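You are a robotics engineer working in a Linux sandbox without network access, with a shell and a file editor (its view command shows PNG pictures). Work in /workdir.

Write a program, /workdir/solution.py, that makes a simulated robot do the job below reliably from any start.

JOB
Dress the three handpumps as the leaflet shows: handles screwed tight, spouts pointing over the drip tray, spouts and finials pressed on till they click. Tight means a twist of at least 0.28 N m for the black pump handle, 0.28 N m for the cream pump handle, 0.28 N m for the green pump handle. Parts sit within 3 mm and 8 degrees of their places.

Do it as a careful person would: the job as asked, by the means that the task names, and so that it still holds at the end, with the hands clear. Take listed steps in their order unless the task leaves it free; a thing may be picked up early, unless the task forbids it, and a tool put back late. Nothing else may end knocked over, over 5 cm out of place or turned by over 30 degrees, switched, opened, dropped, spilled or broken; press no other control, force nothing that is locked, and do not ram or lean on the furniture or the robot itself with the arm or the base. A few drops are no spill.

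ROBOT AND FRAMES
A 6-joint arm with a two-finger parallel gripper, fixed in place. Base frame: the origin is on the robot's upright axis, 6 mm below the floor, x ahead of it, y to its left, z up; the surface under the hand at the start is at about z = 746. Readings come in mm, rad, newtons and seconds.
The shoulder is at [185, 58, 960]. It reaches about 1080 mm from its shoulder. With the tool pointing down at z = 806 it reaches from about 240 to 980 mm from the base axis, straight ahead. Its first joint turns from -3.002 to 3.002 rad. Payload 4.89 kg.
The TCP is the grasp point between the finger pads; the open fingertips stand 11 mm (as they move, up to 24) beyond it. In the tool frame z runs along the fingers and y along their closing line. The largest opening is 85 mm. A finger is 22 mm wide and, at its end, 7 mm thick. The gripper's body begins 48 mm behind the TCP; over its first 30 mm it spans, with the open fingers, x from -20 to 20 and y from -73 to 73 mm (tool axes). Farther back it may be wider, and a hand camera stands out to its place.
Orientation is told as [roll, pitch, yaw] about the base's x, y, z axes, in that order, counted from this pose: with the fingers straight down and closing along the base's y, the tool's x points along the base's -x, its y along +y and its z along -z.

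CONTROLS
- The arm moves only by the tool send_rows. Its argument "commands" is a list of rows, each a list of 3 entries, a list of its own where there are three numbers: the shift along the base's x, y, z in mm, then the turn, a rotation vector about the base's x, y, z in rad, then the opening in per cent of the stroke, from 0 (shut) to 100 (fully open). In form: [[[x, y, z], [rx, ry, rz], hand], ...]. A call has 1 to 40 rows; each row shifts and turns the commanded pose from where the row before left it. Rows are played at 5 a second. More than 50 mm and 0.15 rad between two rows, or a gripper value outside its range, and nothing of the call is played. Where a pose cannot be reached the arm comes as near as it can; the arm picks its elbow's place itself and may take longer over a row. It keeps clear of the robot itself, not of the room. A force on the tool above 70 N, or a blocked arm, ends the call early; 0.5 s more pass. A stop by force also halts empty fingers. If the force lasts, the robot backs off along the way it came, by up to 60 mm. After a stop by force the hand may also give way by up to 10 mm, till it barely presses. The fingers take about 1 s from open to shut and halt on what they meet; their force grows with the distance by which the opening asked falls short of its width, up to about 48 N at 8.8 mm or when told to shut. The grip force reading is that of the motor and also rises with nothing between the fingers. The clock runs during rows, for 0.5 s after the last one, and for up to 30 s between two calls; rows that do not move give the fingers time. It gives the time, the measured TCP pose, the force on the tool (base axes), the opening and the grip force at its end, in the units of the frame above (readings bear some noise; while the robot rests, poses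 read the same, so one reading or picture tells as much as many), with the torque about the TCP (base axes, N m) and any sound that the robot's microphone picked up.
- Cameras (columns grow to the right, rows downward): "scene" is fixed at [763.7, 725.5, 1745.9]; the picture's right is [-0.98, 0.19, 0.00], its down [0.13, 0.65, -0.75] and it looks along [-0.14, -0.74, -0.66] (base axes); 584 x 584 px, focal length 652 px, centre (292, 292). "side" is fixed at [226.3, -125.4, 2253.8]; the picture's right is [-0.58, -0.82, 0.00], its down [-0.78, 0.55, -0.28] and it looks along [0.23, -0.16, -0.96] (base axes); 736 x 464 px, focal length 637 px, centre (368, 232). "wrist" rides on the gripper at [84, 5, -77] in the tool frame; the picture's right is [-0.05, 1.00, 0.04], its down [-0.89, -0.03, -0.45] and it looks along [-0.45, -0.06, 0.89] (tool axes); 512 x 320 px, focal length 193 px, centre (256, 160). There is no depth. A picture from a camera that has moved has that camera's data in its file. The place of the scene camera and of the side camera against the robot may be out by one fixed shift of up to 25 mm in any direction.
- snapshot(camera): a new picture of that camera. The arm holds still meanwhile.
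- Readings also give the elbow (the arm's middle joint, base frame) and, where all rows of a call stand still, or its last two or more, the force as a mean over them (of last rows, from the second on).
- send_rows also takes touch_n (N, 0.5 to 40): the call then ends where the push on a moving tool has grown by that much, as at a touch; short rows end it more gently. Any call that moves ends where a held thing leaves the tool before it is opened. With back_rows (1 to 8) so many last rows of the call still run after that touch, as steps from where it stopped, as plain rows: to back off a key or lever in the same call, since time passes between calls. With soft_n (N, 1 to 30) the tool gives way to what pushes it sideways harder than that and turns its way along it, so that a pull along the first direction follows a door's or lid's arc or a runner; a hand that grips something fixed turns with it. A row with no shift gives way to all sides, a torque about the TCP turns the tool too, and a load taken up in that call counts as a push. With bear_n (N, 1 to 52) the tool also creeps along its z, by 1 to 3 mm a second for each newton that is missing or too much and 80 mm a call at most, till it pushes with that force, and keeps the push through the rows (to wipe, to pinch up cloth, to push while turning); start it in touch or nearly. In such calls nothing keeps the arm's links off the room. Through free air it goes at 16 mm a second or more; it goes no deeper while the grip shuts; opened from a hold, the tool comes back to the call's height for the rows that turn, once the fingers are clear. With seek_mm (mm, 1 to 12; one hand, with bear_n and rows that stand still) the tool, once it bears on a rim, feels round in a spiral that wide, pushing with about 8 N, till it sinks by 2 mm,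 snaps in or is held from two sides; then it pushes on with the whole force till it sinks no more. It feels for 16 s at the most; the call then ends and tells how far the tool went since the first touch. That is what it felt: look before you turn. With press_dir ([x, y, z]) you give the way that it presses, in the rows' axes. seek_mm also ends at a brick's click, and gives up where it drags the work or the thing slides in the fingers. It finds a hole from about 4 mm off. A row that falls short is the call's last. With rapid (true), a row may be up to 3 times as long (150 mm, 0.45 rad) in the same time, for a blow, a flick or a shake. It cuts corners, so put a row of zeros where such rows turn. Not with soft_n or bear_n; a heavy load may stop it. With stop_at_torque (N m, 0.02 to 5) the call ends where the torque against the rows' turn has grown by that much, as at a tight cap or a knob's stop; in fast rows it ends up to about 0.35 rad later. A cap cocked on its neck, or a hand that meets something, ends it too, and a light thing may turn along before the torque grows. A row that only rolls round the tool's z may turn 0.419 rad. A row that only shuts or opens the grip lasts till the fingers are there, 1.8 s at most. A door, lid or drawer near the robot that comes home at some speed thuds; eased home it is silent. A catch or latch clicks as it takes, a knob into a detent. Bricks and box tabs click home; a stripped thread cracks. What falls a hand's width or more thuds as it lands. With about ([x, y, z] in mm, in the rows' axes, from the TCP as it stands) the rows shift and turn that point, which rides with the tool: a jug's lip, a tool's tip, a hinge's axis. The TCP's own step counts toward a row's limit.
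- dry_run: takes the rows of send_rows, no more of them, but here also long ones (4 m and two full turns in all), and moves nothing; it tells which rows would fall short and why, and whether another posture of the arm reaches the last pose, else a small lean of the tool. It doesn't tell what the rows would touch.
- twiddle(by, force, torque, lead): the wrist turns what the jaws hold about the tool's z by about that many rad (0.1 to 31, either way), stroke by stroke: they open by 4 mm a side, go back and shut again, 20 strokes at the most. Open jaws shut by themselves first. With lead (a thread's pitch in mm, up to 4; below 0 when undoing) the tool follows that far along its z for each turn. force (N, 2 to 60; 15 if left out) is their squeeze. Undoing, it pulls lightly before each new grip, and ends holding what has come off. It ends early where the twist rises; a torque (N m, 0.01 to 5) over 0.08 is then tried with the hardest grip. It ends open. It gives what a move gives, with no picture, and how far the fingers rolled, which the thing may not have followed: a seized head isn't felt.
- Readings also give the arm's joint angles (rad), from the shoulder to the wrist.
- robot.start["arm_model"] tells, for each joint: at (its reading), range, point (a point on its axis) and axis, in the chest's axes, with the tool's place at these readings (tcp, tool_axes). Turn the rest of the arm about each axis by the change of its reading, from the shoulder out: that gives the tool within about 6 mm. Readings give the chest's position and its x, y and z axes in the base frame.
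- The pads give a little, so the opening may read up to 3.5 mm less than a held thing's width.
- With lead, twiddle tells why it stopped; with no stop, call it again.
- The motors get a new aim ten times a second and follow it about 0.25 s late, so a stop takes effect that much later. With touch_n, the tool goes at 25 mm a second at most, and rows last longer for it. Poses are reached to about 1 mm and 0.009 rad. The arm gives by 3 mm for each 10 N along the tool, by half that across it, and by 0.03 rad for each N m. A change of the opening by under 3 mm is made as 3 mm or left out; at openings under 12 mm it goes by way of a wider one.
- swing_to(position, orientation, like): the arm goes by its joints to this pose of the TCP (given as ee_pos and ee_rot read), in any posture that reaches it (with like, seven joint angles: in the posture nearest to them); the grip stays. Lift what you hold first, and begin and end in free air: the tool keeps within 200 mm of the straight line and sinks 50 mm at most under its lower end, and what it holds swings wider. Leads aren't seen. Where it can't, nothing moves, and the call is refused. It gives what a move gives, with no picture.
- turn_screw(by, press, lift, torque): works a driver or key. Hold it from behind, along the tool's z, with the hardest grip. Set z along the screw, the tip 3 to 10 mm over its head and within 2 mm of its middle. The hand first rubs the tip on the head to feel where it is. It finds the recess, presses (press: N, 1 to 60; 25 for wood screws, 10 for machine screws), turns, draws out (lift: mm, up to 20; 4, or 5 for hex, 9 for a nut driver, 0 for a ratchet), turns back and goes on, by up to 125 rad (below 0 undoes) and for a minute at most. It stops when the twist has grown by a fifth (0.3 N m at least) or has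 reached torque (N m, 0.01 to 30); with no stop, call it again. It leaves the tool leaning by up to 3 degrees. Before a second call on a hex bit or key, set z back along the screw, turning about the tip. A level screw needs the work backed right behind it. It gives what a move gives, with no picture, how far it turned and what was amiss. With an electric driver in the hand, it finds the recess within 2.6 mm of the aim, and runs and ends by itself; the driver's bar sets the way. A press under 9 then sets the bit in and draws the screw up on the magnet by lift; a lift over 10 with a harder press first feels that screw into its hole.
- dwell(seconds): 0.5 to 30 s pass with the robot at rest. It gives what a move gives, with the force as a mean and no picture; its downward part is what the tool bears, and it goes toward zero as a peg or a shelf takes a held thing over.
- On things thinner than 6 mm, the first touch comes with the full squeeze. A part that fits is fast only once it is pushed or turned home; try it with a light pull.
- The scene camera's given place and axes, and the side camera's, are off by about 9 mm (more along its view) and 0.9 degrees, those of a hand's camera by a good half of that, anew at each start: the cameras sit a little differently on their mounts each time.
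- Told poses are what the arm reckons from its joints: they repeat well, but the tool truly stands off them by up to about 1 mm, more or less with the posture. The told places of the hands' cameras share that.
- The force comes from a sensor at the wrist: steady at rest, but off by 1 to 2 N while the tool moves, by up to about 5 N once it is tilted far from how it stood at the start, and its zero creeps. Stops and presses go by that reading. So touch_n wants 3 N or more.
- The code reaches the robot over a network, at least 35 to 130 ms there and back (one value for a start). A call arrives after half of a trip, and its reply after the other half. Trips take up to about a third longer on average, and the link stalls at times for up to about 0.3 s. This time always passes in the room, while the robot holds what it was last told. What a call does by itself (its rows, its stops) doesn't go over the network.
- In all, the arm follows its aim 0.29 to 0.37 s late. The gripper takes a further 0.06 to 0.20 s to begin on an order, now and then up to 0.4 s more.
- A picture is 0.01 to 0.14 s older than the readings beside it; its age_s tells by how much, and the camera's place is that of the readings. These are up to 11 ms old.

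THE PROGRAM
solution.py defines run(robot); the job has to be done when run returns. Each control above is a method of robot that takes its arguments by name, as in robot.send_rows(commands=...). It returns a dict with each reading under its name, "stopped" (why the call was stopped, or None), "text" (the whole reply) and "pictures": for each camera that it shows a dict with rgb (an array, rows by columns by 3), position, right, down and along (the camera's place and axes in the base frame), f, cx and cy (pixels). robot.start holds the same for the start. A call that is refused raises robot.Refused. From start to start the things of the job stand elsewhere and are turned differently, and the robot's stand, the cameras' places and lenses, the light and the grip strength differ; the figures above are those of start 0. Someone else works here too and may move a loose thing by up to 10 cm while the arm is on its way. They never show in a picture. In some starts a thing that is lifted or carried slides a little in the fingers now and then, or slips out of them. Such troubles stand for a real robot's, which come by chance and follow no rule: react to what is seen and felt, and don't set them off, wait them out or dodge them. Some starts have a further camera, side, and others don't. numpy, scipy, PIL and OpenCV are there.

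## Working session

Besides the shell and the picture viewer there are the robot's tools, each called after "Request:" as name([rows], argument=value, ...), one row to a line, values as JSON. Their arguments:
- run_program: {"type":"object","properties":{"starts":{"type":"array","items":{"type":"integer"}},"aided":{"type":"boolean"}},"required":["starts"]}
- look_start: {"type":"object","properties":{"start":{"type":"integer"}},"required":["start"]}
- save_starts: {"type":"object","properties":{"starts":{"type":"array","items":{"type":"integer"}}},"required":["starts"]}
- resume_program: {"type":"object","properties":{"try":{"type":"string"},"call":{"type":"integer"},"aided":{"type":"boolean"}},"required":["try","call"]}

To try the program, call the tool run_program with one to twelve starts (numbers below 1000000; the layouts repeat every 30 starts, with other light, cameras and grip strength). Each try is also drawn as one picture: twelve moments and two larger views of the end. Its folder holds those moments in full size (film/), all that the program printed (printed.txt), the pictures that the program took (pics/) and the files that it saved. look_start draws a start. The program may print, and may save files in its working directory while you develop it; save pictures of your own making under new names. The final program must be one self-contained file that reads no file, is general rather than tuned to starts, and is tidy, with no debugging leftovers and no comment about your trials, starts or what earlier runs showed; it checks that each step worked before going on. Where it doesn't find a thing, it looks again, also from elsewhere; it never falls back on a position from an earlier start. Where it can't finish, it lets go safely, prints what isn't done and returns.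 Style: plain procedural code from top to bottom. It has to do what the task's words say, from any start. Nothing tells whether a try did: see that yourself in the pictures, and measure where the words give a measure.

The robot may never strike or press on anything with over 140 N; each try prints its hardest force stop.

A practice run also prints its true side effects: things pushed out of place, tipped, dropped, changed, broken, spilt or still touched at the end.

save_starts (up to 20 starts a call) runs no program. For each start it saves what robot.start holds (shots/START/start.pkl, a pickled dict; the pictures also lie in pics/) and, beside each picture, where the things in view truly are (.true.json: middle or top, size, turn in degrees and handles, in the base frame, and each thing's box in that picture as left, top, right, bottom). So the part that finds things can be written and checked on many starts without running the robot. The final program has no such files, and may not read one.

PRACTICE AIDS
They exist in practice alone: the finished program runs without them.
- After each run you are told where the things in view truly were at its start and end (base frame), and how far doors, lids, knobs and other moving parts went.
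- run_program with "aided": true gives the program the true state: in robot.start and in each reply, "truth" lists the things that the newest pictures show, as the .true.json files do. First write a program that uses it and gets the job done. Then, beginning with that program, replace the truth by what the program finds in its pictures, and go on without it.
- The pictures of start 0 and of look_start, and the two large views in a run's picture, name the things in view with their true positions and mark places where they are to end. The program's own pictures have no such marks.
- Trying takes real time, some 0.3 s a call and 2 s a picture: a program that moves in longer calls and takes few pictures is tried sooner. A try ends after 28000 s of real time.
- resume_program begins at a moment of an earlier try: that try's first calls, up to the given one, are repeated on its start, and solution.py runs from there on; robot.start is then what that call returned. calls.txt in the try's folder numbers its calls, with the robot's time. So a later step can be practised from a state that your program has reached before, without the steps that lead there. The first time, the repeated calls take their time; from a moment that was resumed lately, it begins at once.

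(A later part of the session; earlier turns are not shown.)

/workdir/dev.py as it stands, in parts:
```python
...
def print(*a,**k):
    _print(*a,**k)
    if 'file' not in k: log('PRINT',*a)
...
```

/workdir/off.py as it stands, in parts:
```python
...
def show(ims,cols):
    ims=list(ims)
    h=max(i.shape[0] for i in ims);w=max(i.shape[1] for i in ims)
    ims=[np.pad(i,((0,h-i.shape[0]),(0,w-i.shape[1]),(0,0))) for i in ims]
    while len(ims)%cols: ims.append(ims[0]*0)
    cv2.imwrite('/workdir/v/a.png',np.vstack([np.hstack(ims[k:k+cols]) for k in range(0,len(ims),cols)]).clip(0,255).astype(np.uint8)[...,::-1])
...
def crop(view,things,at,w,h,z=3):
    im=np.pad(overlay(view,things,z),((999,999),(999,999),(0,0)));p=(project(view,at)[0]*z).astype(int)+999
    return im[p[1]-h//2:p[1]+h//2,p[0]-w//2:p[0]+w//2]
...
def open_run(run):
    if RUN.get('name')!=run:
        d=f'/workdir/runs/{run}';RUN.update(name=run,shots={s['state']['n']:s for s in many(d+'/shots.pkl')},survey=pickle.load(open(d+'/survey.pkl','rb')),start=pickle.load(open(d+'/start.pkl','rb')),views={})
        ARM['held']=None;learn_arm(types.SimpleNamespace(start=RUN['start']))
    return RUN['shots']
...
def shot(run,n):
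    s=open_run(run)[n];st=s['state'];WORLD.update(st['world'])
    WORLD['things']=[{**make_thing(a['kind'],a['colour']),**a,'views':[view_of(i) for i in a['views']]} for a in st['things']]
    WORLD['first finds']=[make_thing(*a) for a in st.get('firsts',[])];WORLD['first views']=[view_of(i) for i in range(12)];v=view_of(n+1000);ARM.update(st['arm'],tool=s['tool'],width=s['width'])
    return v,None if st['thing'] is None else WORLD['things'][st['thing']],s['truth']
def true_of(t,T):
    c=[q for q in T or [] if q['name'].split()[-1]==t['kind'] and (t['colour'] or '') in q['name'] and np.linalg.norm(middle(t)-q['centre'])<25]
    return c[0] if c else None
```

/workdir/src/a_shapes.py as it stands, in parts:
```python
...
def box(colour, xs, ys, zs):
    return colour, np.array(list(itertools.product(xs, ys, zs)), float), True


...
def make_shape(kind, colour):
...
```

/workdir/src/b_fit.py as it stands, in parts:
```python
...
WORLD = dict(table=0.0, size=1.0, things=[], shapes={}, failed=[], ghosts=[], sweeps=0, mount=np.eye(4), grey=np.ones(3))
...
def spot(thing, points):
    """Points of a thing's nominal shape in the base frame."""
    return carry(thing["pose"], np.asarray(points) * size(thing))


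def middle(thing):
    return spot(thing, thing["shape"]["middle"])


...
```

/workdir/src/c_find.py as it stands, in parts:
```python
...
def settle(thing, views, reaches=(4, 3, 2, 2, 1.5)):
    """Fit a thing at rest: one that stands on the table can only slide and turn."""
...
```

```bash
cd /workdir && cat src/a_shapes.py; cat t18.py; cat t20.py
```

```text
"""Dress the three handpumps as the leaflet shows.

Every thing is a set of convex solids whose outline is fitted to the hand camera's pictures.
Grips and paths are chosen against these models. Lengths are in mm, poses are 4 x 4 matrices.
"""
import itertools

import cv2
import numpy as np
from scipy.spatial import ConvexHull, cKDTree
from scipy.spatial.transform import Rotation

X, Y, Z = np.eye(3)
DEG = np.pi / 180
PUMPS = (-110, 0, 110)
PEGS = (-95, 0, 95)


# ---------------------------------------------------------------- poses

def unit(v):
    return v / (np.linalg.norm(v, axis=-1, keepdims=True) + 1e-12)


def turn(rotvec):
    return Rotation.from_rotvec(rotvec).as_matrix()


def turn_between(a, b):
    """The rotation vector that takes pose a to pose b."""
    return Rotation.from_matrix(b[:3, :3] @ a[:3, :3].T).as_rotvec()


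def pose(at=(0, 0, 0), rot=np.eye(3)):
    out = np.eye(4)
    out[:3, :3], out[:3, 3] = rot, at
    return out


def inverse(p):
    return pose(-p[:3, 3] @ p[:3, :3], p[:3, :3].T)


def carry(p, points):
    return np.asarray(points, float) @ p[:3, :3].T + p[:3, 3]


def shifted(p, by):
    return pose(p[:3, 3] + by, p[:3, :3])


def turned(p, rotvec, about):
    rot = turn(rotvec)
    return pose(about - rot @ about, rot) @ p


def rolled(p, angle):
    return p @ pose(rot=turn(Z * angle))


def at_height(p, height):
    return shifted(p, Z * (height - p[2, 3]))


def distance(a, b):
    return np.linalg.norm(a[:3, 3] - b[:3, 3])


def heading(v):
    return np.arctan2(v[1], v[0])


def wrap(angle):
    return (angle + np.pi) % (2 * np.pi) - np.pi


# ---------------------------------------------------------------- shapes

def box(colour, xs, ys, zs):
    return colour, np.array(list(itertools.product(xs, ys, zs)), float), True


def lathe(colour, profile, x=0, y=0, creased=True):
    """A round solid from (radius, height) pairs."""
    a = np.arange(24) * np.pi / 12
    return colour, np.vstack([np.c_[x + r * np.cos(a), y + r * np.sin(a), z + 0 * a] for r, z in profile]), creased


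def tube(colour, radius, path):
    """Solids along a path in the y-z plane, given as (y, z, bend) points."""
    a = np.arange(12) * np.pi / 6
    rings = [np.c_[np.cos(a), np.sin(a) * np.cos(b), -np.sin(a) * np.sin(b)] * radius + [0, y, z] for y, z, b in path]
    return [(colour, np.vstack(pair), False) for pair in zip(rings, rings[1:])]


def walls(colour, x, y, thick, zs, y0=0):
    return ([box(colour, (-x, x), (y0 + k * y, y0 + k * (y - thick)), zs) for k in (-1, 1)]
            + [box(colour, (k * x, k * (x - thick)), (y0 - y, y0 + y), zs) for k in (-1, 1)])


def solids_of(kind, colour):
    """The solids of a thing at its nominal size, standing on z = 0."""
    if kind == "plinth":
        out = [box("varnish", (-167.7, 167.7), (-38.3, 75.3), (0.7, 27)), box("varnish", (-156, 156), (85, 156.5), (0, 4))]
        out += walls("varnish", 156.7, 36, 5.5, (0, 14), 120.8)
        for x in PUMPS:
            out += [lathe("brass", [(17.8, 28), (17.9, 71.5), (16, 73.3)], x), box("steel", (x - 6.5, x + 6.5), (-6.5, 6.5), (72.5, 89)),
                    lathe("steel", [(4.9, 89), (4.9, 133)], x), lathe("brass", [(11.8, 28), (12, 48)], x, 55),
                    lathe("hole", [(5, 47.9), (5, 48.1)], x, 55)]
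        return out + [box("brass", (k * 167, k * 191), (-11.7, 11.7), (0, 3)) for k in (-1, 1)]
    if kind == "spout rack":
        return [box("wood", (-136.5, 187.5), (-25, 25), (0, 12))] + [lathe("wood", [(13, 12), (13, 32)], x) for x in PUMPS]
    if kind == "peg board":
        return ([box("wood", (-135, 135), (-25, 25), (0, 12)), box("wood", (-20, 20), (-35.5, 35.5), (0, 12))]
                + [lathe("wood", [(4.2, 12), (4, 30)], x) for x in PEGS])
    if kind == "leaflet":
        sheet = [(x, y + d, z) for x in (-233.5, 233.5) for y, z in ((0, 0), (166, 289)) for d in (0, 2)]
        stand = [(x, y, z) for x in (-228, 228) for y, z in ((3, 0), (166, 0), (166, 284))]
        return [("paper", np.array(sheet, float), True), ("paper", np.array(stand, float), False)]
    if kind == "tray":
        return [box("steel", (-149, 149), (-28, 28), (0, 2))] + walls("steel", 150, 29, 2, (0, 21.7))
    if kind == "grid":
        return [box("black", (-144, 144), (-24, 24), (0, 15))] + [lathe("black", [(5.5, 15), (6.5, 29.5)], x) for x in (-55, 55)]
    if kind == "spout":
        arch = [(31 - 31 * np.cos(b), 132 + 31 * np.sin(b), b) for b in np.linspace(0, np.pi, 11)]
        nut = np.array([(10.4 * np.sin(a), 10.4 * np.cos(a), z) for a in np.arange(6) * np.pi / 3 for z in (17, 36.3)])
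        return (tube("steel", 4.7, [(0, 36.3, 0)] + arch + [(62, 87.5, np.pi)])
                + [lathe("steel", [(4.5, 0), (4.5, 17)]), ("steel", nut, True), lathe("black", [(5.5, 66), (7.3, 70), (7.3, 87.5)], 0, 62)])
    if kind == "collar":
        return [lathe("brass", [(27, 0), (27, 9)]), lathe("brass", [(27, 9), (22.5, 16)]), lathe("hole", [(18.7, 15.9), (18.7, 16.1)])]
    if kind == "ferrule":
        return [lathe("brass", [(12.8, 0), (12.8, 27.7)]), lathe("hole", [(5.4, 27.8), (5.4, 28)]), lathe("hole", [(5.4, -0.3), (5.4, -0.1)])]
    if kind == "finial":
        return [lathe("brass", [(12.3, 0), (12.3, 12), (11.6, 17), (9.5, 22.5), (6, 27), (2, 29)])]
    if kind == "clip":
        edge = [(16, 0), (33, 20), (33, 62), (20, 74)]
        plate = np.array([(k * x, y, z) for x, z in edge for k in (-1, 1) for y in (-37.3, -33.7)], float)
        return [(colour, plate, True), box("brass", (-12.7, 12.7), (-12.7, 12.7), (0, 16)),
                box("hole", (-7.2, 7.2), (-7.2, 7.2), (15.9, 16.1)), box("brass", (-8, 8), (-34, -12.7), (0, 3.5))]
    return [lathe("brass", [(12.8, 0), (12.8, 22)]), lathe(colour, [(12, 22), (12.6, 50)], creased=False),
            lathe(colour, [(12.6, 50), (15.2, 78)], creased=False), lathe("brass", [(15.5, 78), (15.7, 80)]),
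            lathe(colour, [(15.4, 80), (17.9, 106), (19, 126), (17, 139), (11.5, 153.5)]), lathe("brass", [(19.2, 124), (19.2, 126)]),
            lathe("brass", [(4.3, 153.5), (4.3, 164.5)]), lathe("hole", [(5.3, -0.1), (5.3, 0.1)])]


def edge_samples(corners, hull, creased, step):
    """Rows of (point, direction, the normals of both faces, is a crease) along a solid's edges."""
    face, k = np.nonzero(hull.neighbors > np.arange(len(hull.neighbors))[:, None])
    n1, n2 = hull.equations[face, :3], hull.equations[hull.neighbors[face, k], :3]
    a, b = corners[hull.simplices[face, (k + 1) % 3]], corners[hull.simplices[face, (k + 2) % 3]]
    flat, length = (n1 * n2).sum(1), np.linalg.norm(b - a, axis=1)
    count = np.maximum(1, np.round(length / step)).astype(int) * ((flat < 0.9999) & (length > 0.6) & (creased | (flat > 0.7)))
    i = np.repeat(np.arange(len(count)), count)
    t = (np.arange(len(i)) - (np.cumsum(count) - count)[i] + 0.5) / count[i]
    return np.c_[a[i] + (b - a)[i] * t[:, None], (b - a)[i] / count[i, None], n1[i], n2[i], flat[i] < 0.7]


def skin_samples(corners, hull, step):
    """Points on a solid's surface, about a step apart."""
    points = []
    for a, b, c in corners[hull.simplices]:
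        n = int(max(np.linalg.norm(b - a), np.linalg.norm(c - a), np.linalg.norm(c - b)) / step * 1.5) + 1
        u, v = np.nonzero(np.add.outer(np.arange(n + 1), np.arange(n + 1)) <= n)
        points.append(a + np.outer(u / n, b - a) + np.outer(v / n, c - a))
    points = np.vstack([corners] + points)
    return points[np.unique(np.floor(points / step).astype(int) @ [1, 1000, 1000000], return_index=True)[1]]


def make_shape(kind, colour):
    solids = solids_of(kind, colour)
    hulls = [ConvexHull(corners) for _, corners, _ in solids]
    corners = np.vstack([s[1] for s in solids])
    centre = (corners.min(0) + corners.max(0)) / 2
    radius = np.linalg.norm(corners - centre, axis=1).max()
    planes = [np.unique(h.equations.round(5), axis=0) for h in hulls]
    edges = [edge_samples(s[1], h, s[2], 2 + radius / 60) for s, h in zip(solids, hulls)]
    skin = [skin_samples(s[1], h, 2.5 + radius / 80) for s, h in zip(solids, hulls)]
    for i, k in itertools.combinations(range(len(solids)), 2):
        skin[i] = skin[i][(skin[i] @ planes[k][:, :3].T + planes[k][:, 3]).max(1) > 0.15]
    return dict(corners=corners, middle=centre, radius=radius, edges=np.vstack(edges), skin=np.vstack(skin),
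                paint=np.repeat([s[0] for s in solids], [len(points) for points in skin]),
                inner=np.vstack([points + 2 * unit(s[1].mean(0) - points) for s, points in zip(solids, skin)]),
                planes=np.vstack(planes).astype(np.float32), first=np.cumsum([0] + [len(p) for p in planes[:-1]]))
from off import *
import os
P=dict(R=32,H=131,r=5,n0=65,n1=85,nr=7.5,nut=10,z0=18,z1=36,ang=0)
_so=solids_of
def solids_of(kind,colour):
    if kind!='spout': return _so(kind,colour)
    R,H=P['R'],P['H']
    arch=[(R-R*np.cos(b),H+R*np.sin(b),b) for b in np.linspace(0,np.pi,11)]
    nut=np.array([(P['nut']*np.sin(a),P['nut']*np.cos(a),z) for a in np.arange(6)*np.pi/3+P['ang']*DEG for z in (P['z0'],P['z1'])])
    return tube('steel',P['r'],[(0,P['z1'],0)]+arch+[(2*R,P['n1'],np.pi)])+[lathe('steel',[(4.5,0),(4.5,P['z0'])]),('steel',nut,True),lathe('black',[(5.5,P['n0']),(P['nr'],P['n0']+4),(P['nr'],P['n1'])],0,2*R)]
import off;off.solids_of=solids_of
C=[]
for d in sorted(glob.glob('runs/02[49]_start*')):
    run=d.split('/')[1]
    if not os.path.exists(d+'/shots.pkl'): continue
    S=open_run(run);ns=list(S);v,t,T=shot(run,ns[-1]);V=[view_of(n+1000) for n in ns[-3:]];T=[q for n in ns[-3:] for q in S[n]['truth'] or []]
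    for t in things_of('spout'):
        q=t.get('mounted') and true_of(t,T)
        if q:
            k=[i for i,x in enumerate(WORLD['things']) if x is t][0]
            V+=[view_of(n+1000) for n in ns if S[n]['state']['tag']=='stayed' and S[n]['state']['thing']==k][-1:]
            t['pose']=pose(t['pose'][:3,3],turn(Z*q['yaw']*DEG));C.append((dict(WORLD),t,V))
            print(run,np.array(q['size'])/size(t),carry(inverse(t['pose']),np.array(q['centre']))/size(t))
def score():
    sh=make_shape('spout',None);tot=0
    for w,t,V in C:
        WORLD.update(w);t['shape']=sh;tot+=edge_match(t,V[:3],2)
        WORLD['things']=[x for x in w['things'] if x['kind'] in('plinth','spout')];tot+=edge_match(t,V[3:],2)
    return tot/len(C)/2
best=score();print(best)
for step in (1,1,.5,.5,.25):
    for k in P:
        for s in (step,-step):
            s*= 4 if k=='ang' else .5 if k in('r','nr','nut','R') else 1
            while 1:
                P[k]+=s;x=score()
                if x>best: best=x
                else: P[k]-=s;break
    print(round(best,3),P)
from off import *
import os,collections
A=collections.defaultdict(list);B=collections.defaultdict(list)
for d in sorted(glob.glob('runs/'+sys.argv[1])):
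    run=d.split('/')[1]
    if not os.path.exists(d+'/shots.pkl'): continue
    S=open_run(run);ns=list(S);v,t,T=shot(run,ns[-1]);T=[q for n in ns[-3:] for q in S[n]['truth'] or []]
    for t in WORLD['things']:
        q=t.get('mounted') and true_of(t,T)
        if q: A[t['kind']].append(np.array(q['size'])/size(t));B[t['kind']].append(np.r_[(np.array(q['centre'])-middle(t))@t['pose'][:3,:3],0 if t['kind'] in ROUND else (q['yaw']-heading(t['pose'][:3,0])/DEG+90)%180-90,q.get('tilt') or 0])
for k in A:
    c=make_shape(k,'red')['corners'];print(k,np.mean(A[k],0),c.max(0)-c.min(0),'off',np.mean(B[k],0),'max',np.abs(B[k]).max(0))
```

```bash
cd /workdir && export OMP_NUM_THREADS=1 OPENBLAS_NUM_THREADS=1; cp -r src bak/7 2>/dev/null; python3 t20.py '0[23][90]*'; grep -h "check tray" runs/029*/log.txt runs/030*/log.txt | cut -c1-200 | head -50; cat off.py
```

```text
tray [299.5   57.82  21.95] [300.   58.   21.7] off [ 0.01  0.3   0.53 -0.01  0.09] max [2.64 2.26 4.51 0.51 2.  ]
grid [287.52  48.06  30.06] [288.   48.   29.5] off [ 0.13 -0.02  1.07 -0.06  0.09] max [1.11 1.64 4.5  1.02 2.  ]
spout [ 18.17  80.37 167.59] [ 18.01  79.7  167.7 ] off [ 0.06  0.49  1.11 -0.1   0.  ] max [1.84 1.6  2.67 4.76 0.  ]
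collar [53.93 53.93 16.04] [54.  54.  16.1] off [-0.01  0.32  1.08  0.    0.  ] max [2.13 2.48 3.16 0.   0.  ]
ferrule [26.02 26.02 28.06] [25.6 25.6 28.3] off [-0.15  0.45  0.9   0.    0.  ] max [1.42 2.37 2.73 0.   0.  ]
finial [24.87 24.87 29.05] [24.6 24.6 29. ] off [-0.2  0.2  0.2  0.   0. ] max [1.25 1.77 1.42 0.   0.  ]
clip [65.94 50.   73.72] [66. 50. 74.] off [-0.16  0.61  0.97 -0.16  0.  ] max [1.32 2.53 2.85 2.76 0.  ]
handle [ 37.99  36.05 164.75] [ 38.4  38.4 164.6] off [-0.19  0.14  0.23  0.    0.  ] max [1.25 1.77 1.58 0.   0.  ]
  36  116.9 check tray moved(tool) [0.1 0.  0. ] [ 0.  0. -0.] edge 0.80 paint 0.92 TRUE-est(tool) [ 2.9 -0.6 -0.3] tilt 0/0 yaw -0
  40  123.8 check tray moved(tool) [ 0.  -0.1  0. ] [-0.  0.  0.] edge 0.82 paint 0.89 TRUE-est(tool) [ 2.9 -0.5 -0.3] tilt 0/0 yaw -0
 104  318.9 check tray moved(tool) [0.1 0.1 0. ] [-0. -0.  0.] edge 0.74 paint 0.91 TRUE-est(tool) [ 1.5 -0.3 -0.1] tilt 0/0 yaw -180
 106  323.6 check tray moved(tool) [-0.  0. -0.] [-0.  -0.   0.1] edge 0.73 paint 0.85 TRUE-est(tool) [ 1.5 -0.3 -0.1] tilt 0/0 yaw -180
  89  263.6 check tray moved(tool) [0.  0.1 0. ] [ 0.  0. -0.] edge 0.66 paint 0.91 TRUE-est(tool) [ 1.4  1.9 -0.5] tilt 0/0 yaw 180
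  93  273.0 check tray moved(tool) [-0.   0.2 -0. ] [0. 0. 0.] edge 0.51 paint 0.54 TRUE-est(tool) [ 1.4  1.7 -0.5] tilt 0/0 yaw -180
  61  209.4 check tray moved(tool) [ 0.   0.2 -0. ] [-0.  -0.  -0.1] edge 0.79 paint 0.84 TRUE-est(tool) [-2.1  0.4  0.9] tilt 0/0 yaw 180
  63  214.2 check tray moved(tool) [-0.  0. -0.] [ 0.   0.  -0.1] edge 0.74 paint 0.65 TRUE-est(tool) [-2.1  0.4  0.8] tilt 0/0 yaw 180
  38  128.2 check tray moved(tool) [ 0.1 -0.5 -0. ] [ 0.  -0.   0.2] edge 0.73 paint 0.90 TRUE-est(tool) [1.1 0.2 0.2] tilt 0/0 yaw -180
  41  134.0 check tray moved(tool) [ 0.  -0.1 -0. ] [ 0. -0.  0.] edge 0.77 paint 0.88 TRUE-est(tool) [1.1 0.3 0.2] tilt 0/0 yaw -180
 107  306.2 check tray moved(tool) [0.8 0.4 0. ] [-0. -0.  0.] edge 0.71 paint 0.93 TRUE-est(tool) [-1.4  0.9 -0.9] tilt 0/0 yaw -180
 110  311.7 check tray moved(tool) [ 1.   0.1 -0. ] [0. 0. 0.] edge 0.66 paint 0.91 TRUE-est(tool) [-2.5  0.9 -0.9] tilt 0/0 yaw -180
  60  192.0 check tray moved(tool) [ 0.1 -0.   0. ] [0. 0. 0.] edge 0.75 paint 0.85 TRUE-est(tool) [-0.2 -0.  -0.3] tilt 0/0 yaw -180
  64  201.3 check tray moved(tool) [0.  0.1 0. ] [-0. -0.  0.] edge 0.76 paint 0.62 TRUE-est(tool) [-0.3 -0.1 -0.3] tilt 0/0 yaw -180
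 103  295.5 check tray moved(tool) [0.  0.4 0. ] [ 0.  0. -0.] edge 0.74 paint 0.92 TRUE-est(tool) [-1.1 -0.5 -0.2] tilt 0/0 yaw 180
 106  301.4 check tray moved(tool) [0. 0. 0.] [-0.  0. -0.] edge 0.78 paint 0.88 TRUE-est(tool) [-1.1 -0.5 -0.2] tilt 0/0 yaw 180
  61  195.8 check tray moved(tool) [0.1 0.3 0. ] [-0.  -0.   0.1] edge 0.71 paint 0.87 TRUE-est(tool) [-2.5  0.6 -0.8] tilt 0/0 yaw 1
  63  200.3 check tray moved(tool) [0.  0.3 0. ] [ 0.   0.  -0.2] edge 0.77 paint 0.79 TRUE-est(tool) [-2.6  0.2 -0.8] tilt 0/0 yaw 0
  58  167.6 check tray moved(tool) [-0.8  0.1  0. ] [ 0.  -0.   0.1] edge 0.66 paint 0.83 TRUE-est(tool) [ 0.2  1.4 -0.7] tilt 0/0 yaw 180
  62  174.4 check tray moved(tool) [-0.4  0.1  0. ] [-0.  0. -0.] edge 0.60 paint 0.64 TRUE-est(tool) [ 0.6  1.3 -0.7] tilt 0/0 yaw 180
  36  115.3 check tray moved(tool) [-0.  0. -0.] [-0.   0.   0.1] edge 0.73 paint 0.70 TRUE-est(tool) [-1.2  0.8 -0.2] tilt 0/0 yaw -0
  38  122.0 check tray moved(tool) [-0. -0. -0.] [ 0.  0. -0.] edge 0.07 paint 0.79 TRUE-est(tool) [-1.6 30.9 -0.2] tilt 0/0 yaw -0
  49  150.0 check tray moved(tool) [0.1 0.3 0. ] [-0.   0.   0.1] edge 0.79 paint 0.71 TRUE-est(tool) [-1.8  0.6 -0.2] tilt 0/0 yaw 180
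  51  154.7 check tray moved(tool) [0.  0.2 0. ] [ 0. -0. -0.] edge 0.77 paint 0.89 TRUE-est(tool) [-1.8  0.4 -0.2] tilt 0/0 yaw 180
  87  252.0 check tray moved(tool) [-0.2  0.3  0. ] [-0.  -0.   0.2] edge 0.76 paint 0.90 TRUE-est(tool) [-2.4  0.4  0.1] tilt 0/0 yaw 180
  99  284.2 check tray moved(tool) [0.1 0.  0. ] [-0.  0. -0.] edge 0.82 paint 0.91 TRUE-est(tool) [-2.   0.1  0.1] tilt 0/0 yaw 0
 101  288.8 check tray moved(tool) [ 0. -0.  0.] [-0. -0. -0.] edge 0.86 paint 0.82 TRUE-est(tool) [-2.1  0.2  0.1] tilt 0/0 yaw 0
  58  180.0 check tray moved(tool) [-0.7  0.   0. ] [ 0.  -0.   0.1] edge 0.81 paint 0.94 TRUE-est(tool) [ 1.6 -0.1 -0.1] tilt 0/0 yaw 0
  62  186.8 check tray moved(tool) [-0. -0. -0.] [ 0.  0. -0.] edge 0.80 paint 0.88 TRUE-est(tool) [ 1.7 -0.1 -0.1] tilt 0/0 yaw 0
  66  201.6 check tray moved(tool) [ 1.2 -0.2 -0. ] [-0.   0.  -0.3] edge 0.73 paint 0.93 TRUE-est(tool) [ 0.7 -1.9  0.4] tilt 0/0 yaw -180
  70  209.4 check tray moved(tool) [ 0.  -0.2 -0. ] [-0.  -0.   0.1] edge 0.77 paint 0.81 TRUE-est(tool) [ 0.8 -1.7  0.4] tilt 0/0 yaw -180
  62  184.8 check tray moved(tool) [-0.1  0.   0. ] [ 0.   0.  -0.1] edge 0.67 paint 0.87 TRUE-est(tool) [-2.7  0.6  0.2] tilt 0/0 yaw -180
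  64  189.4 check tray moved(tool) [ 0.  -0.1 -0. ] [ 0.  0. -0.] edge 0.64 paint 0.84 TRUE-est(tool) [-2.7  0.6  0.2] tilt 0/0 yaw -180
  58  186.4 check tray moved(tool) [0.1 0.  0. ] [ 0. -0. -0.] edge 0.76 paint 0.79 TRUE-est(tool) [-0.3  0.6  0.9] tilt 0/0 yaw 180
  60  190.9 check tray moved(tool) [0.1 0.  0. ] [-0. -0.  0.] edge 0.79 paint 0.82 TRUE-est(tool) [-0.4  0.5  0.9] tilt 0/0 yaw 180
  61  174.9 check tray moved(tool) [-0.1 -0.  -0. ] [ 0. -0. -0.] edge 0.80 paint 0.92 TRUE-est(tool) [ 1.3  0.8 -0.3] tilt 0/0 yaw -180
  64  180.7 check tray moved(tool) [ 0.  0. -0.] [-0. -0. -0.] edge 0.81 paint 0.82 TRUE-est(tool) [ 1.3  0.8 -0.4] tilt 0/0 yaw -180
  37  120.4 check tray moved(tool) [ 0.1  0.1 -0. ] [-0.  0. -0.] edge 0.74 paint 0.79 TRUE-est(tool) [-0.5 -0.   0. ] tilt 0/0 yaw -0
  39  124.9 check tray moved(tool) [0.  0.1 0. ] [ 0.  0. -0.] edge 0.72 paint 0.86 TRUE-est(tool) [-0.5 -0.1 -0. ] tilt 0/0 yaw -0
  36  111.6 check tray moved(tool) [ 0.2 -0.   0. ] [-0.   0.   0.1] edge 0.78 paint 0.93 TRUE-est(tool) [ 1.3 -0.6 -0.7] tilt 0/0 yaw 0
  38  116.1 check tray moved(tool) [0.2 0.2 0. ] [ 0. -0.  0.] edge 0.63 paint 0.81 TRUE-est(tool) [ 1.2 -0.7 -0.8] tilt 0/0 yaw 0
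  52  148.8 check tray moved(tool) [ 0.2  0.5 -0. ] [ 0.  -0.   0.2] edge 0.75 paint 0.74 TRUE-est(tool) [ 2.7  0.4 -0.8] tilt 0/0 yaw 180
  66  192.0 check tray moved(tool) [ 0.  -0.3  0. ] [-0. -0.  0.] edge 0.84 paint 0.81 TRUE-est(tool) [-2.3 -0.8 -1.2] tilt 0/0 yaw 180
  68  196.7 check tray moved(tool) [0. 0. 0.] [ 0. -0. -0.] edge 0.76 paint 0.79 TRUE-est(tool) [-2.3 -0.8 -1.3] tilt 0/0 yaw 180
"""offline helpers"""
import pickle,types,time,glob,sys
exec(''.join(open(f).read() for f in sorted(glob.glob('/workdir/src/[a-w]_*.py'))))
np.set_printoptions(suppress=True,precision=2,linewidth=200)
def replay(shot):
    ARM['robot'].snapshot=lambda camera:dict(pictures=dict(wrist=shot['pic']))
    ARM.update(tool=shot['tool'],aim=shot['tool'],width=shot['width']);return snap()
def load(k,run=None):
    f=sorted(glob.glob(f'/workdir/runs/{run or "*"}_start{k}/survey.pkl'))[-1];S=pickle.load(open(f,'rb'))
    g=f.replace('survey','start');st=pickle.load(open(g if glob.glob(g) else f'/workdir/shots/{k}/start.pkl','rb'));ARM['held']=None;learn_arm(types.SimpleNamespace(start=st))
    WORLD.update(table=742.,size=1.,things=[],failed=[],ghosts=[],mount=np.eye(4))
    T={}
    for s in S:
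        for t in s.get('truth') or []: T[tuple(t['centre'])]=t
    return [dict(replay(s),id=i) for i,s in enumerate(S)],list(T.values())
def overlay(view,things,z=1):
    im=cv2.resize(view['rgb'],None,fx=z,fy=z,interpolation=cv2.INTER_CUBIC).clip(0,255).astype(np.uint8)
    C=dict(ferrule=(0,255,255),finial=(255,0,255),collar=(0,0,255))
    for t in things:
        if t['pose'] is None: continue
        i=outline(t,view,neighbours(t))
        if len(i):
            p=((project(view,spot(t,t['shape']['edges'][i,:3]))[0]+.5)*z).astype(int);im[p[:,1],p[:,0]]=C.get(t['kind'],(0,255,0))
    return im
def show(ims,cols):
    ims=list(ims)
    h=max(i.shape[0] for i in ims);w=max(i.shape[1] for i in ims)
    ims=[np.pad(i,((0,h-i.shape[0]),(0,w-i.shape[1]),(0,0))) for i in ims]
    while len(ims)%cols: ims.append(ims[0]*0)
    cv2.imwrite('/workdir/v/a.png',np.vstack([np.hstack(ims[k:k+cols]) for k in range(0,len(ims),cols)]).clip(0,255).astype(np.uint8)[...,::-1])
def store(k):
    pickle.dump(({a:b for a,b in WORLD.items() if a not in('things','shapes','seats','first views','first finds')},[dict({a:b for a,b in t.items() if a!='shape'},views=[v['id'] for v in t['views']]) for t in WORLD['things']]),open(f'/workdir/v/world{k}.pkl','wb'))
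def restore(k,tag=''):
    V,T=load(k);w,th=pickle.load(open(f'/workdir/v/world{k}{tag}.pkl','rb'));WORLD.update(w)
    WORLD['things']=[{**make_thing(a['kind'],a['colour']),**a,'views':[V[i] for i in a['views'] if i<len(V)]} for a in th];return V,T
def crop(view,things,at,w,h,z=3):
    im=np.pad(overlay(view,things,z),((999,999),(999,999),(0,0)));p=(project(view,at)[0]*z).astype(int)+999
    return im[p[1]-h//2:p[1]+h//2,p[0]-w//2:p[0]+w//2]
def many(f):
    f=open(f,'rb');out=[]
    try:
        while 1: out.append(pickle.load(f))
    except Exception: return out
RUN={}
def open_run(run):
    if RUN.get('name')!=run:
        d=f'/workdir/runs/{run}';RUN.update(name=run,shots={s['state']['n']:s for s in many(d+'/shots.pkl')},survey=pickle.load(open(d+'/survey.pkl','rb')),start=pickle.load(open(d+'/start.pkl','rb')),views={})
        ARM['held']=None;learn_arm(types.SimpleNamespace(start=RUN['start']))
    return RUN['shots']
def view_of(i):
    if i not in RUN['views']:
        s=RUN['survey'][i] if i<1000 else RUN['shots'][i-1000]
        if i>=1000: s=dict(s,pic=dict(s['pic'],rgb=cv2.imdecode(s['pic']['rgb'],1)))
        keep=dict(ARM);RUN['views'][i]=dict(replay(s),id=i);ARM.update(keep)
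    return RUN['views'][i]
def shot(run,n):
    s=open_run(run)[n];st=s['state'];WORLD.update(st['world'])
    WORLD['things']=[{**make_thing(a['kind'],a['colour']),**a,'views':[view_of(i) for i in a['views']]} for a in st['things']]
    WORLD['first finds']=[make_thing(*a) for a in st.get('firsts',[])];WORLD['first views']=[view_of(i) for i in range(12)];v=view_of(n+1000);ARM.update(st['arm'],tool=s['tool'],width=s['width'])
    return v,None if st['thing'] is None else WORLD['things'][st['thing']],s['truth']
def true_of(t,T):
    c=[q for q in T or [] if q['name'].split()[-1]==t['kind'] and (t['colour'] or '') in q['name'] and np.linalg.norm(middle(t)-q['centre'])<25]
    return c[0] if c else None
```

```bash
cd /workdir && cat src/b_fit.py
```

```text
# ---------------------------------------------------------------- fitting outlines to pictures

WORLD = dict(table=0.0, size=1.0, things=[], shapes={}, failed=[], ghosts=[], sweeps=0, mount=np.eye(4), grey=np.ones(3))

# The logarithms of red over green, of green over blue and of the brightness; then how widely each of them varies.
PAINTS = dict(brass=(0.25, 0.85, 4.5, 0.14, 0.4, 0.9), wood=(0.42, 0.6, 4.8, 0.13, 0.25, 0.5),
              varnish=(0.45, 0.15, 4.1, 0.25, 0.2, 0.5), steel=(0, 0, 5.0, 0.08, 0.1, 0.7), paper=(0, 0, 5.45, 0.08, 0.1, 0.2),
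              black=(0, 0, 3.8, 0.1, 0.12, 0.55), cream=(0.02, 0.1, 5.3, 0.06, 0.08, 0.3), green=(-0.7, 0.45, 4.2, 0.35, 0.3, 0.7),
              red=(1.0, 0, 4.2, 0.35, 0.3, 0.7), blue=(-0.4, -0.6, 4.2, 0.3, 0.3, 0.7), yellow=(0.15, 1.1, 4.7, 0.15, 0.4, 0.6))


def make_thing(kind, colour=None, at=None):
    if (kind, colour) not in WORLD["shapes"]:
        WORLD["shapes"][kind, colour] = make_shape(kind, colour)
    return dict(kind=kind, colour=colour, shape=WORLD["shapes"][kind, colour], pose=at, views=[], clicked=False, presses=0)


def name(thing):
    return " ".join(filter(None, (thing["colour"], thing["kind"])))


def size(thing):
    """All things but the leaflet are larger or smaller by one common factor."""
    return thing.get("size", WORLD["size"])


def spot(thing, points):
    """Points of a thing's nominal shape in the base frame."""
    return carry(thing["pose"], np.asarray(points) * size(thing))


def middle(thing):
    return spot(thing, thing["shape"]["middle"])


def skin(thing):
    return spot(thing, thing["shape"]["skin"])


def neighbours(thing):
    return [t for t in WORLD["things"] if t is not thing and t["pose"] is not None]


def depth_in(thing, points):
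    """How deep the points lie in a thing; below zero outside it."""
    shape = thing["shape"]
    local = carry(inverse(thing["pose"]), points) / size(thing)
    return -np.maximum.reduceat(shape["planes"][:, :3] @ local.T + shape["planes"][:, 3:], shape["first"]).min(0)


def camera(view):
    return view["told"] @ WORLD["mount"]


def project(view, points):
    """Pixels and depths of points."""
    local = carry(inverse(camera(view)), points)
    return local[..., :2] * (view["f"] / np.maximum(local[..., 2:], 1.0)) + view["centre"], local[..., 2]


def sample(image, pixels):
    """Values of an image at a grid of pixels; zero outside."""
    return cv2.remap(image, np.clip(pixels, -9, 9999).astype(np.float32), None, cv2.INTER_LINEAR)


def gradients(rgb):
    """Slopes of brightness and of two hues, relative to the light there."""
    mixed = rgb @ np.array([[0.3, 0.9, -0.55], [0.55, 0, 1.1], [0.15, -0.9, -0.55]], np.float32)
    mixed = cv2.GaussianBlur(mixed, (0, 0), 0.6)
    light = 8 * (cv2.blur(mixed[..., 0], (19, 19))[..., None] + 30)
    return cv2.Sobel(mixed, -1, 1, 0) / light, cv2.Sobel(mixed, -1, 0, 1) / light


def make_view(picture):
    axes = Rotation.from_matrix(np.stack([picture["right"], picture["down"], picture["along"]], 1)).as_matrix()
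    rgb = np.asarray(picture["rgb"], np.float32)
    return dict(rgb=rgb, slopes=gradients(rgb), told=pose(picture["position"], axes), f=picture["f"],
                centre=np.array([picture["cx"], picture["cy"]]) - 0.5,
                free=np.pad(np.ones(np.array(rgb.shape[:2]) - 8, np.float32), 4))


def likeness(rgb, paint):
    """How well colours suit a paint, from 0 to 1."""
    if paint == "hole":
        return 1 - likeness(rgb, "brass")
    tones = np.log(rgb / WORLD["grey"] + 8) @ np.array([[1, 0, 1 / 3], [-1, 1, 1 / 3], [0, -1, 1 / 3]])
    off = (((tones - PAINTS[paint][:3]) / PAINTS[paint][3:]) ** 2).sum(-1)
    return (1 / (1 + (off / 4) ** 3)).astype(np.float32)


def hidden_by(thing, eye, points):
    """Which points the thing hides from the eye."""
    back, shape = inverse(thing["pose"]), thing["shape"]
    eye, points = carry(back, eye) / size(thing), carry(back, points) / size(thing)
    normals = shape["planes"][:, :3]
    rate = normals @ (points - eye).T.astype(np.float32) + np.float32(1e-6)
    t = -(normals @ eye + shape["planes"][:, 3] + 0.3).astype(np.float32)[:, None] / rate
    enter = np.maximum.reduceat(np.where(rate < 0, t, 0), shape["first"])
    leave = np.minimum.reduceat(np.where(rate > 0, t, 1), shape["first"])
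    return (np.maximum(enter, 0) < np.minimum(leave, 1)).any(0)


def in_sight(view, points, things):
    """Indices of the points that a picture shows, with these things in the way."""
    eye = camera(view)[:3, 3]
    pixels, depth = project(view, points)
    index = np.flatnonzero((sample(view["free"], pixels[None])[0] > 0.99) & (depth > 10))
    rays = unit(points - eye)
    for thing in things:
        to = middle(thing) - eye
        near = index[to @ to - (rays[index] @ to) ** 2 < (thing["shape"]["radius"] * size(thing)) ** 2]
        if len(near):
            index = np.setdiff1d(index, near[hidden_by(thing, eye, points[near])], assume_unique=True)
    return index


def contour(thing, eye):
    """Indices of the edge samples that bound the thing, or are creases, as seen from the eye."""
    edges = thing["shape"]["edges"]
    sight = carry(inverse(thing["pose"]), eye) / size(thing) - edges[:, :3]
    a, b = (sight * edges[:, 6:9]).sum(1) > 0, (sight * edges[:, 9:12]).sum(1) > 0
    return np.flatnonzero((a != b) | (a & b & (edges[:, 12] > 0)))


def outline(thing, view, others):
    """Indices of the thing's edge samples that a picture should show."""
    index = contour(thing, camera(view)[:3, 3])
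    return index[in_sight(view, spot(thing, thing["shape"]["edges"][index, :3]), [thing] + others)]


def edge_offsets(thing, view, index, reach):
    """For outline samples: the points, how their pixels move with them, the way to the nearest edge, its clarity, their weight.

    Close to the camera a millimetre counts as one pixel, as the shapes are no truer than that.
    """
    edges = thing["shape"]["edges"][index]
    points = spot(thing, edges[:, :3])
    pixels, depth = project(view, points)
    zoom = np.clip(view["f"] / depth, 1, 3)[:, None]
    along = project(view, spot(thing, edges[:, :3] + edges[:, 3:6]))[0] - pixels
    normal = unit(along)[:, ::-1] * [1, -1]
    steps = np.arange(-int(2 * reach) - 2, int(2 * reach) + 3) / 2
    gx, gy = (sample(image, pixels[:, None] + steps[:, None] * (normal * zoom)[:, None]) for image in view["slopes"])
    nx, ny = normal[:, 0, None, None].astype(np.float32), normal[:, 1, None, None].astype(np.float32)
    across = np.linalg.norm(gx * nx + gy * ny, axis=2)
    clear = np.maximum(across - np.linalg.norm(gx * ny - gy * nx, axis=2), 0)
    peak = (across[:, 1:-1] >= across[:, :-2]) & (across[:, 1:-1] > across[:, 2:])
    merit = peak * np.sqrt(clear[:, 1:-1]) * np.exp(-(steps[1:-1] / reach) ** 2)
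    rows, best = np.arange(len(index)), merit.argmax(1) + 1
    low, top, high = across[rows, best - 1], across[rows, best], across[rows, best + 1]
    offset = steps[best] + np.clip(0.25 * (high - low) / np.maximum(2 * top - low - high, 1e-6), -0.3, 0.3)
    clarity = clear[rows, best] ** 2 * peak[rows, best - 1]
    slant = -(normal * (pixels - view["centre"])).sum(1)
    slope = (np.c_[normal * view["f"], slant] / depth[:, None] / zoom) @ camera(view)[:3, :3].T
    return points, slope, offset, clarity / (clarity + 0.04 ** 2), np.minimum(np.linalg.norm(along / zoom ** 2, axis=1), 3)


def robust_step(jacobian, offset, weight, scale, sigma, so_far):
    """A least-squares step that discounts outliers and stays within about sigma of where the fit began."""
    step = np.zeros(len(sigma))
    for _ in range(4):
        w = weight / (1 + ((offset - jacobian @ step) / scale) ** 2)
        step = np.linalg.solve(jacobian.T @ (jacobian * w[:, None]) + np.diag(sigma ** -2),
                               jacobian.T @ (w * offset) - so_far / sigma ** 2)
    return step


def fit(thing, views, slack, reaches=(5, 4, 3, 2, 1.5), frame=None):
    """Move a thing till its outline lies on the pictures' edges. Slack is (mm, mm, mm, deg, deg, deg) in the frame's axes."""
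    frame = pose(middle(thing)) if frame is None else frame
    axes, centre, begin = frame[:3, :3], frame[:3, 3], thing["pose"]
    sigma, moved = np.maximum(slack, 1e-3) * [1, 1, 1, DEG, DEG, DEG], np.zeros(6)
    for n, reach in enumerate(reaches):
        if n % 3 == 0:
            shown = [(view, outline(thing, view, neighbours(thing))) for view in views]
        found = [edge_offsets(thing, view, index, reach) for view, index in shown if len(index) > 4]
        if not found:
            return
        points, slope, offset, clarity, length = (np.concatenate(a) for a in zip(*found))
        jacobian = np.c_[slope @ axes, np.cross(points - centre - axes @ moved[:3], slope) @ axes]
        moved += robust_step(jacobian, offset, clarity * length / reach, reach / 3, sigma, moved)
        thing["pose"] = shifted(turned(begin, axes @ moved[3:], centre), axes @ moved[:3])


def calibrate(things, views, reaches):
    """Fit the camera's seat on the hand, the table's height, the common size and the places of standing things together."""
    sigma = np.array([4, 4, 4, 0.008, 0.008, 0.008, 10, 0.05] + [10, 10, 0.1] * len(things))
    for reach in reaches:
        rows = []
        for (k, thing), view in itertools.product(enumerate(things), views):
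            index, eye = outline(thing, view, neighbours(thing)), camera(view)
            if len(index) > 4:
                points, slope, offset, clarity, length = edge_offsets(thing, view, index, reach)
                arm, own = points - thing["pose"][:3, 3], np.zeros((len(index), 3 * len(things)))
                own[:, 3 * k:3 * k + 3] = np.c_[slope[:, :2], np.cross(arm, slope)[:, 2]]
                rows.append(np.c_[offset, clarity * length / reach, -slope @ eye[:3, :3], np.cross(slope, points - eye[:3, 3]) @ eye[:3, :3],
                                  slope[:, 2], (slope * arm).sum(1), own])
        rows = np.vstack(rows)
        so_far = np.r_[WORLD["mount"][:3, 3], turn_between(pose(), WORLD["mount"]), np.zeros(len(sigma) - 6)]
        step = robust_step(rows[:, 2:], rows[:, 0], rows[:, 1] / 50, reach / 3, sigma, so_far)
        WORLD.update(mount=WORLD["mount"] @ pose(step[:3], turn(step[3:6])), table=WORLD["table"] + step[6], size=WORLD["size"] * (1 + step[7]))
        for thing, (dx, dy, spin) in zip(things, step[8:].reshape(-1, 3)):
            thing["pose"] = shifted(turned(thing["pose"], Z * spin, thing["pose"][:3, 3]), [dx, dy, step[6]])


def thinned(rows, count):
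    """An even choice of at most so many rows."""
    return rows[np.unique((np.arange(count) * 0.618034 % 1 * len(rows)).astype(int))] if len(rows) > count else rows


def edge_match(thing, views, reach=2, unseen=0.0):
    """The share of the thing's outline that lies on an edge; it tends to the last argument where little of it is in sight."""
    good = total = 0.0
    for view in views:
        index = outline(thing, view, neighbours(thing))
        if len(index) > 4:
            _, _, offset, clarity, length = edge_offsets(thing, view, index, reach)
            good += (length * clarity * np.exp(-(offset / (0.6 * reach)) ** 2)).sum()
            total += length.sum()
    return (good + 25 * unseen) / (total + 25)


def paint_match(thing, views, unseen=0.0):
    """The share of the thing's surface that has the right colour."""
    shape, good, total = thing["shape"], 0.0, 0
    chosen = thinned(np.arange(len(shape["skin"])), 200)
    for view in views:
        index = chosen[in_sight(view, spot(thing, shape["skin"][chosen]), [thing] + neighbours(thing))]
        for paint in set(shape["paint"][index]):
            points = spot(thing, shape["inner"][index[shape["paint"][index] == paint]])
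            good += likeness(sample(view["rgb"], project(view, points)[0][None]), paint).sum()
        total += len(index)
    return (good + 5 * unseen) / (total + 5)


def match(thing, views, reach=2):
    return edge_match(thing, views, reach) * np.sqrt(paint_match(thing, views))


def support(thing, views):
    """How well pictures bear out a place that the thing is believed to have. What they do not show does not speak against it."""
    return edge_match(thing, views, 3, 0.6) * (0.6 + 0.4 * paint_match(thing, views, 0.6))
```

```bash
cd /workdir && export OMP_NUM_THREADS=1 OPENBLAS_NUM_THREADS=1; sed -n '/^def settle/,/^def /p' src/c_find.py; cat > t23.py <<'E'
from off import *
import os
ims=[]
for d in sorted(glob.glob('runs/0[23][90]_start*'))[8:20]:
    run=d.split('/')[1]
    if not os.path.exists(d+'/shots.pkl'): continue
    S=open_run(run)
    ns=[n for n in S if S[n]['state']['tag']=='check' and S[n]['state']['things'][S[n]['state']['thing']]['kind']=='tray']
    v,t,T=shot(run,ns[-1]);q=true_of(t,T)
    if not q: continue
    e=(np.array(q['centre'])-middle(t))@t['pose'][:3,:3]
    print(run,ns,e,[x['id'] for x in t['views']])
    if abs(e[0])>2 and len(ims)<12:
        for v in t['views'][:3]:
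            for k in (-1,1):
                ims.append(crop(v,[t],spot(t,(k*140,0,10)),300,260,6))
show(ims,6)
E
python3 t23.py
```

```text
def settle(thing, views, reaches=(4, 3, 2, 2, 1.5)):
    """Fit a thing at rest: one that stands on the table can only slide and turn."""
    spin = 0 if thing["kind"] in ROUND else 5
    standing = abs(thing["pose"][2, 2]) > 0.9999 and abs(spot(thing, thing["shape"]["corners"])[:, 2].min() - WORLD["table"]) < 0.5
    fit(thing, views, (5, 5, 0, 0, 0, spin) if standing else (5, 5, 5, 4, 4, spin), reaches, pose(middle(thing), thing["pose"][:3, :3]))
    sunk = WORLD["table"] - 1.5 - spot(thing, thing["shape"]["corners"])[:, 2].min()
    thing.update(pose=shifted(thing["pose"], Z * max(sunk, 0)), views=views)


# The tilts in which things can rest; the first one is the usual one.
TILTS = dict(handle=[(87, 0, 0), (0, 0, 0)], ferrule=[(0, 0, 0), (90, 0, 0)], finial=[(0, 0, 0), (93, 0, 0)],
             collar=[(0, 0, 0), (90, 0, 0), (180, 0, 0)], clip=[(0, 0, 0), (90, 0, 0), (-129, 0, 0)], spout=[(0, 90, 0), (0, -90, 0)])
ROUND = ("collar", "ferrule", "finial", "handle")


def rests_of(thing, disorder):
029_start70 [38, 41] [-1.09  0.22 -0.23] [14, 12, 10, 11, 2, 1, 1038]
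029_start71 [107, 110] [1.44 0.94 0.91] [13, 15, 16, 12, 10, 3, 1107]
029_start72 [60, 64] [ 0.23 -0.05  0.26] [15, 13, 12, 16, 9, 10, 1060]
029_start82 [103, 106] [ 1.1  -0.5   0.21] [10, 11, 2, 1, 13, 9, 1103]
030_start32 [61, 63] [2.54 0.57 0.81] [12, 14, 2, 1, 13, 10, 1061]
030_start33 [58, 62] [-0.17  1.4   0.7 ] [13, 12, 15, 16, 10, 11, 1058]
030_start34 [36, 38, 49, 51] [-1.78 -0.57  0.23] [1045, 1043, 1047, 1049]
030_start35 [87, 99, 101] [-2.05 -0.12 -0.1 ] [1097, 1093, 1095, 1099]
030_start37 [58, 62] [-1.65 -0.1   0.13] [12, 15, 13, 16, 10, 9, 1058]
030_start38 [66, 70] [-0.76 -1.9  -0.36] [11, 10, 1, 2, 13, 9, 1066]
030_start43 [62, 64] [ 2.71  0.58 -0.21] [1, 11, 0, 2, 13, 10, 1062]
030_start44 [58, 60] [ 0.31  0.55 -0.88] [15, 13, 16, 12, 9, 10, 1058]
```

View /workdir/v/a.png

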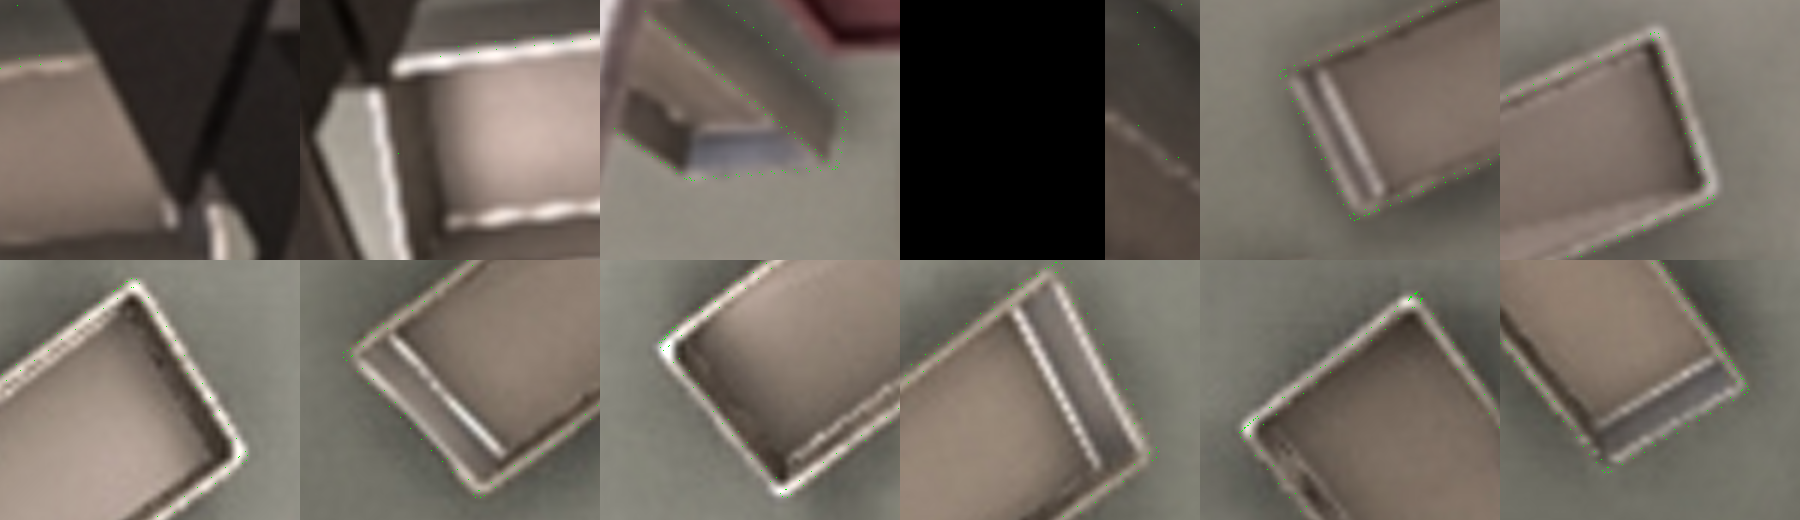

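```bash
cd /workdir && export OMP_NUM_THREADS=1 OPENBLAS_NUM_THREADS=1; cat > t24.py <<'E'
from off import *
import os,off
P={}
_so=solids_of
def solids_of(kind,colour):
    if kind!='tray' or not P: return _so(kind,colour)
    x,y,tx,ty=P['x'],P['y'],P['tx'],P['ty'];zs=(0,21.7)
    return [box("steel", (-149, 149), (-28, 28), (0, 2))]+[box('steel', (-x, x), (k * y, k * (y - ty)), zs) for k in (-1, 1)]+ [box('steel', (k * x, k * (x - tx)), (- y, y), zs) for k in (-1, 1)]
off.solids_of=solids_of
C=[]
for d in sorted(glob.glob('runs/0[23][90]_start*')):
    run=d.split('/')[1]
    if not os.path.exists(d+'/shots.pkl'): continue
    S=open_run(run)
    ns=[n for n in S if S[n]['state']['tag']=='check' and S[n]['state']['things'][S[n]['state']['thing']]['kind']=='tray']
    v,t,T=shot(run,ns[-1]);q=true_of(t,T)
    if not q: continue
    w=dict(WORLD,things=[dict(x,views=[]) if x is not t else x for x in WORLD['things']]);w.pop('first views')
    C.append((w,t,t['views']+[v],np.array(q['centre']),t['pose']))
for x,y,tx,ty in ((150,29,2,2),(150.5,29,3,2),(151,29,4,2),(150.5,29,4,2),(151,29,5,2),(151,29.5,4,3),(151,30,4,4),(150,29,4,2)):
    P.update(x=x,y=y,tx=tx,ty=ty);sh=make_shape('tray',None);E=[]
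    for w,t,V,c,p in C:
        WORLD.update(w);t.update(shape=sh,pose=p);settle(t,V);settle(t,V,(3,2,2));E.append((c-middle(t))@p[:3,:3])
    E=np.array(E);print(P,np.sqrt((E**2).mean(0)),np.abs(E).max(0),E[:,0].round(1))
E
python3 t24.py
```

```text
{'x': 150, 'y': 29, 'tx': 2, 'ty': 2} [1.73 0.69 0.53] [2.9  1.68 0.91] [-2.1  2.1  0.1  0.8 -2.9 -1.5 -1.5  2.1 -1.1  2.7  0.2  1.2  2.5 -0.6 -1.8 -2.  -1.7 -0.8  2.7  0.4 -1.1  0.5  2.5]
{'x': 150.5, 'y': 29, 'tx': 3, 'ty': 2} [1.04 0.69 0.53] [1.92 1.72 0.91] [-0.9  1.3 -0.6  1.4 -1.  -0.1  0.2  1.9 -1.9  0.8  0.5  1.6 -0.2  0.4 -0.8 -0.9 -0.4 -1.1  1.9  0.7  0.2  0.2  1. ]
{'x': 151, 'y': 29, 'tx': 4, 'ty': 2} [1.05 0.69 0.53] [2.5  1.7  0.91] [-0.7  1.  -2.5  1.7 -0.9  0.4  0.7  0.8 -2.4  0.5  0.6  1.7 -0.1  0.6 -0.3 -0.8 -0.1  0.3  1.   0.9  0.1  0.   0.8]
{'x': 150.5, 'y': 29, 'tx': 4, 'ty': 2} [1.   0.69 0.53] [2.4  1.69 0.91] [-0.7  0.9 -2.4  1.2 -0.5 -0.   0.8  0.6 -2.2  0.5  0.4  1.4 -0.2  1.6 -0.3 -0.4  0.1 -0.9  0.7  0.9  0.2 -0.5  0.9]
{'x': 151, 'y': 29, 'tx': 5, 'ty': 2} [1.08 0.69 0.53] [2.51 1.7  0.91] [-0.6  0.8 -2.4  1.6 -0.6  0.2  0.7  0.4 -2.5  0.4  0.5  1.6 -0.2  1.8 -0.2 -0.4  0.3  1.2  0.5  1.1  0.6 -0.5  0.7]
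{'x': 151, 'y': 29.5, 'tx': 4, 'ty': 3} [1.04 0.7  0.53] [2.49 1.34 0.91] [-0.6  1.  -2.5  1.7 -0.9  0.3  0.7  0.8 -2.4  0.5  0.6  1.6 -0.   0.6 -0.3 -0.8 -0.1  0.3  1.   0.9  0.2 -0.   0.9]
{'x': 151, 'y': 30, 'tx': 4, 'ty': 4} [1.04 0.83 0.53] [2.47 1.85 0.91] [-0.7  1.  -2.5  1.7 -1.   0.3  0.7  0.8 -2.4  0.4  0.5  1.5 -0.1  0.6 -0.2 -0.8 -0.1  0.3  0.9  0.9  0.2 -0.1  0.9]
{'x': 150, 'y': 29, 'tx': 4, 'ty': 2} [0.94 0.69 0.53] [2.27 1.72 0.91] [-0.8  0.9 -2.3  0.9 -0.1 -0.1  0.7  0.6 -2.   0.5  0.2  1.2 -0.3  1.7 -0.3 -0.3  0.3 -0.5  0.5  0.9  0.1 -0.9  1.1]
```

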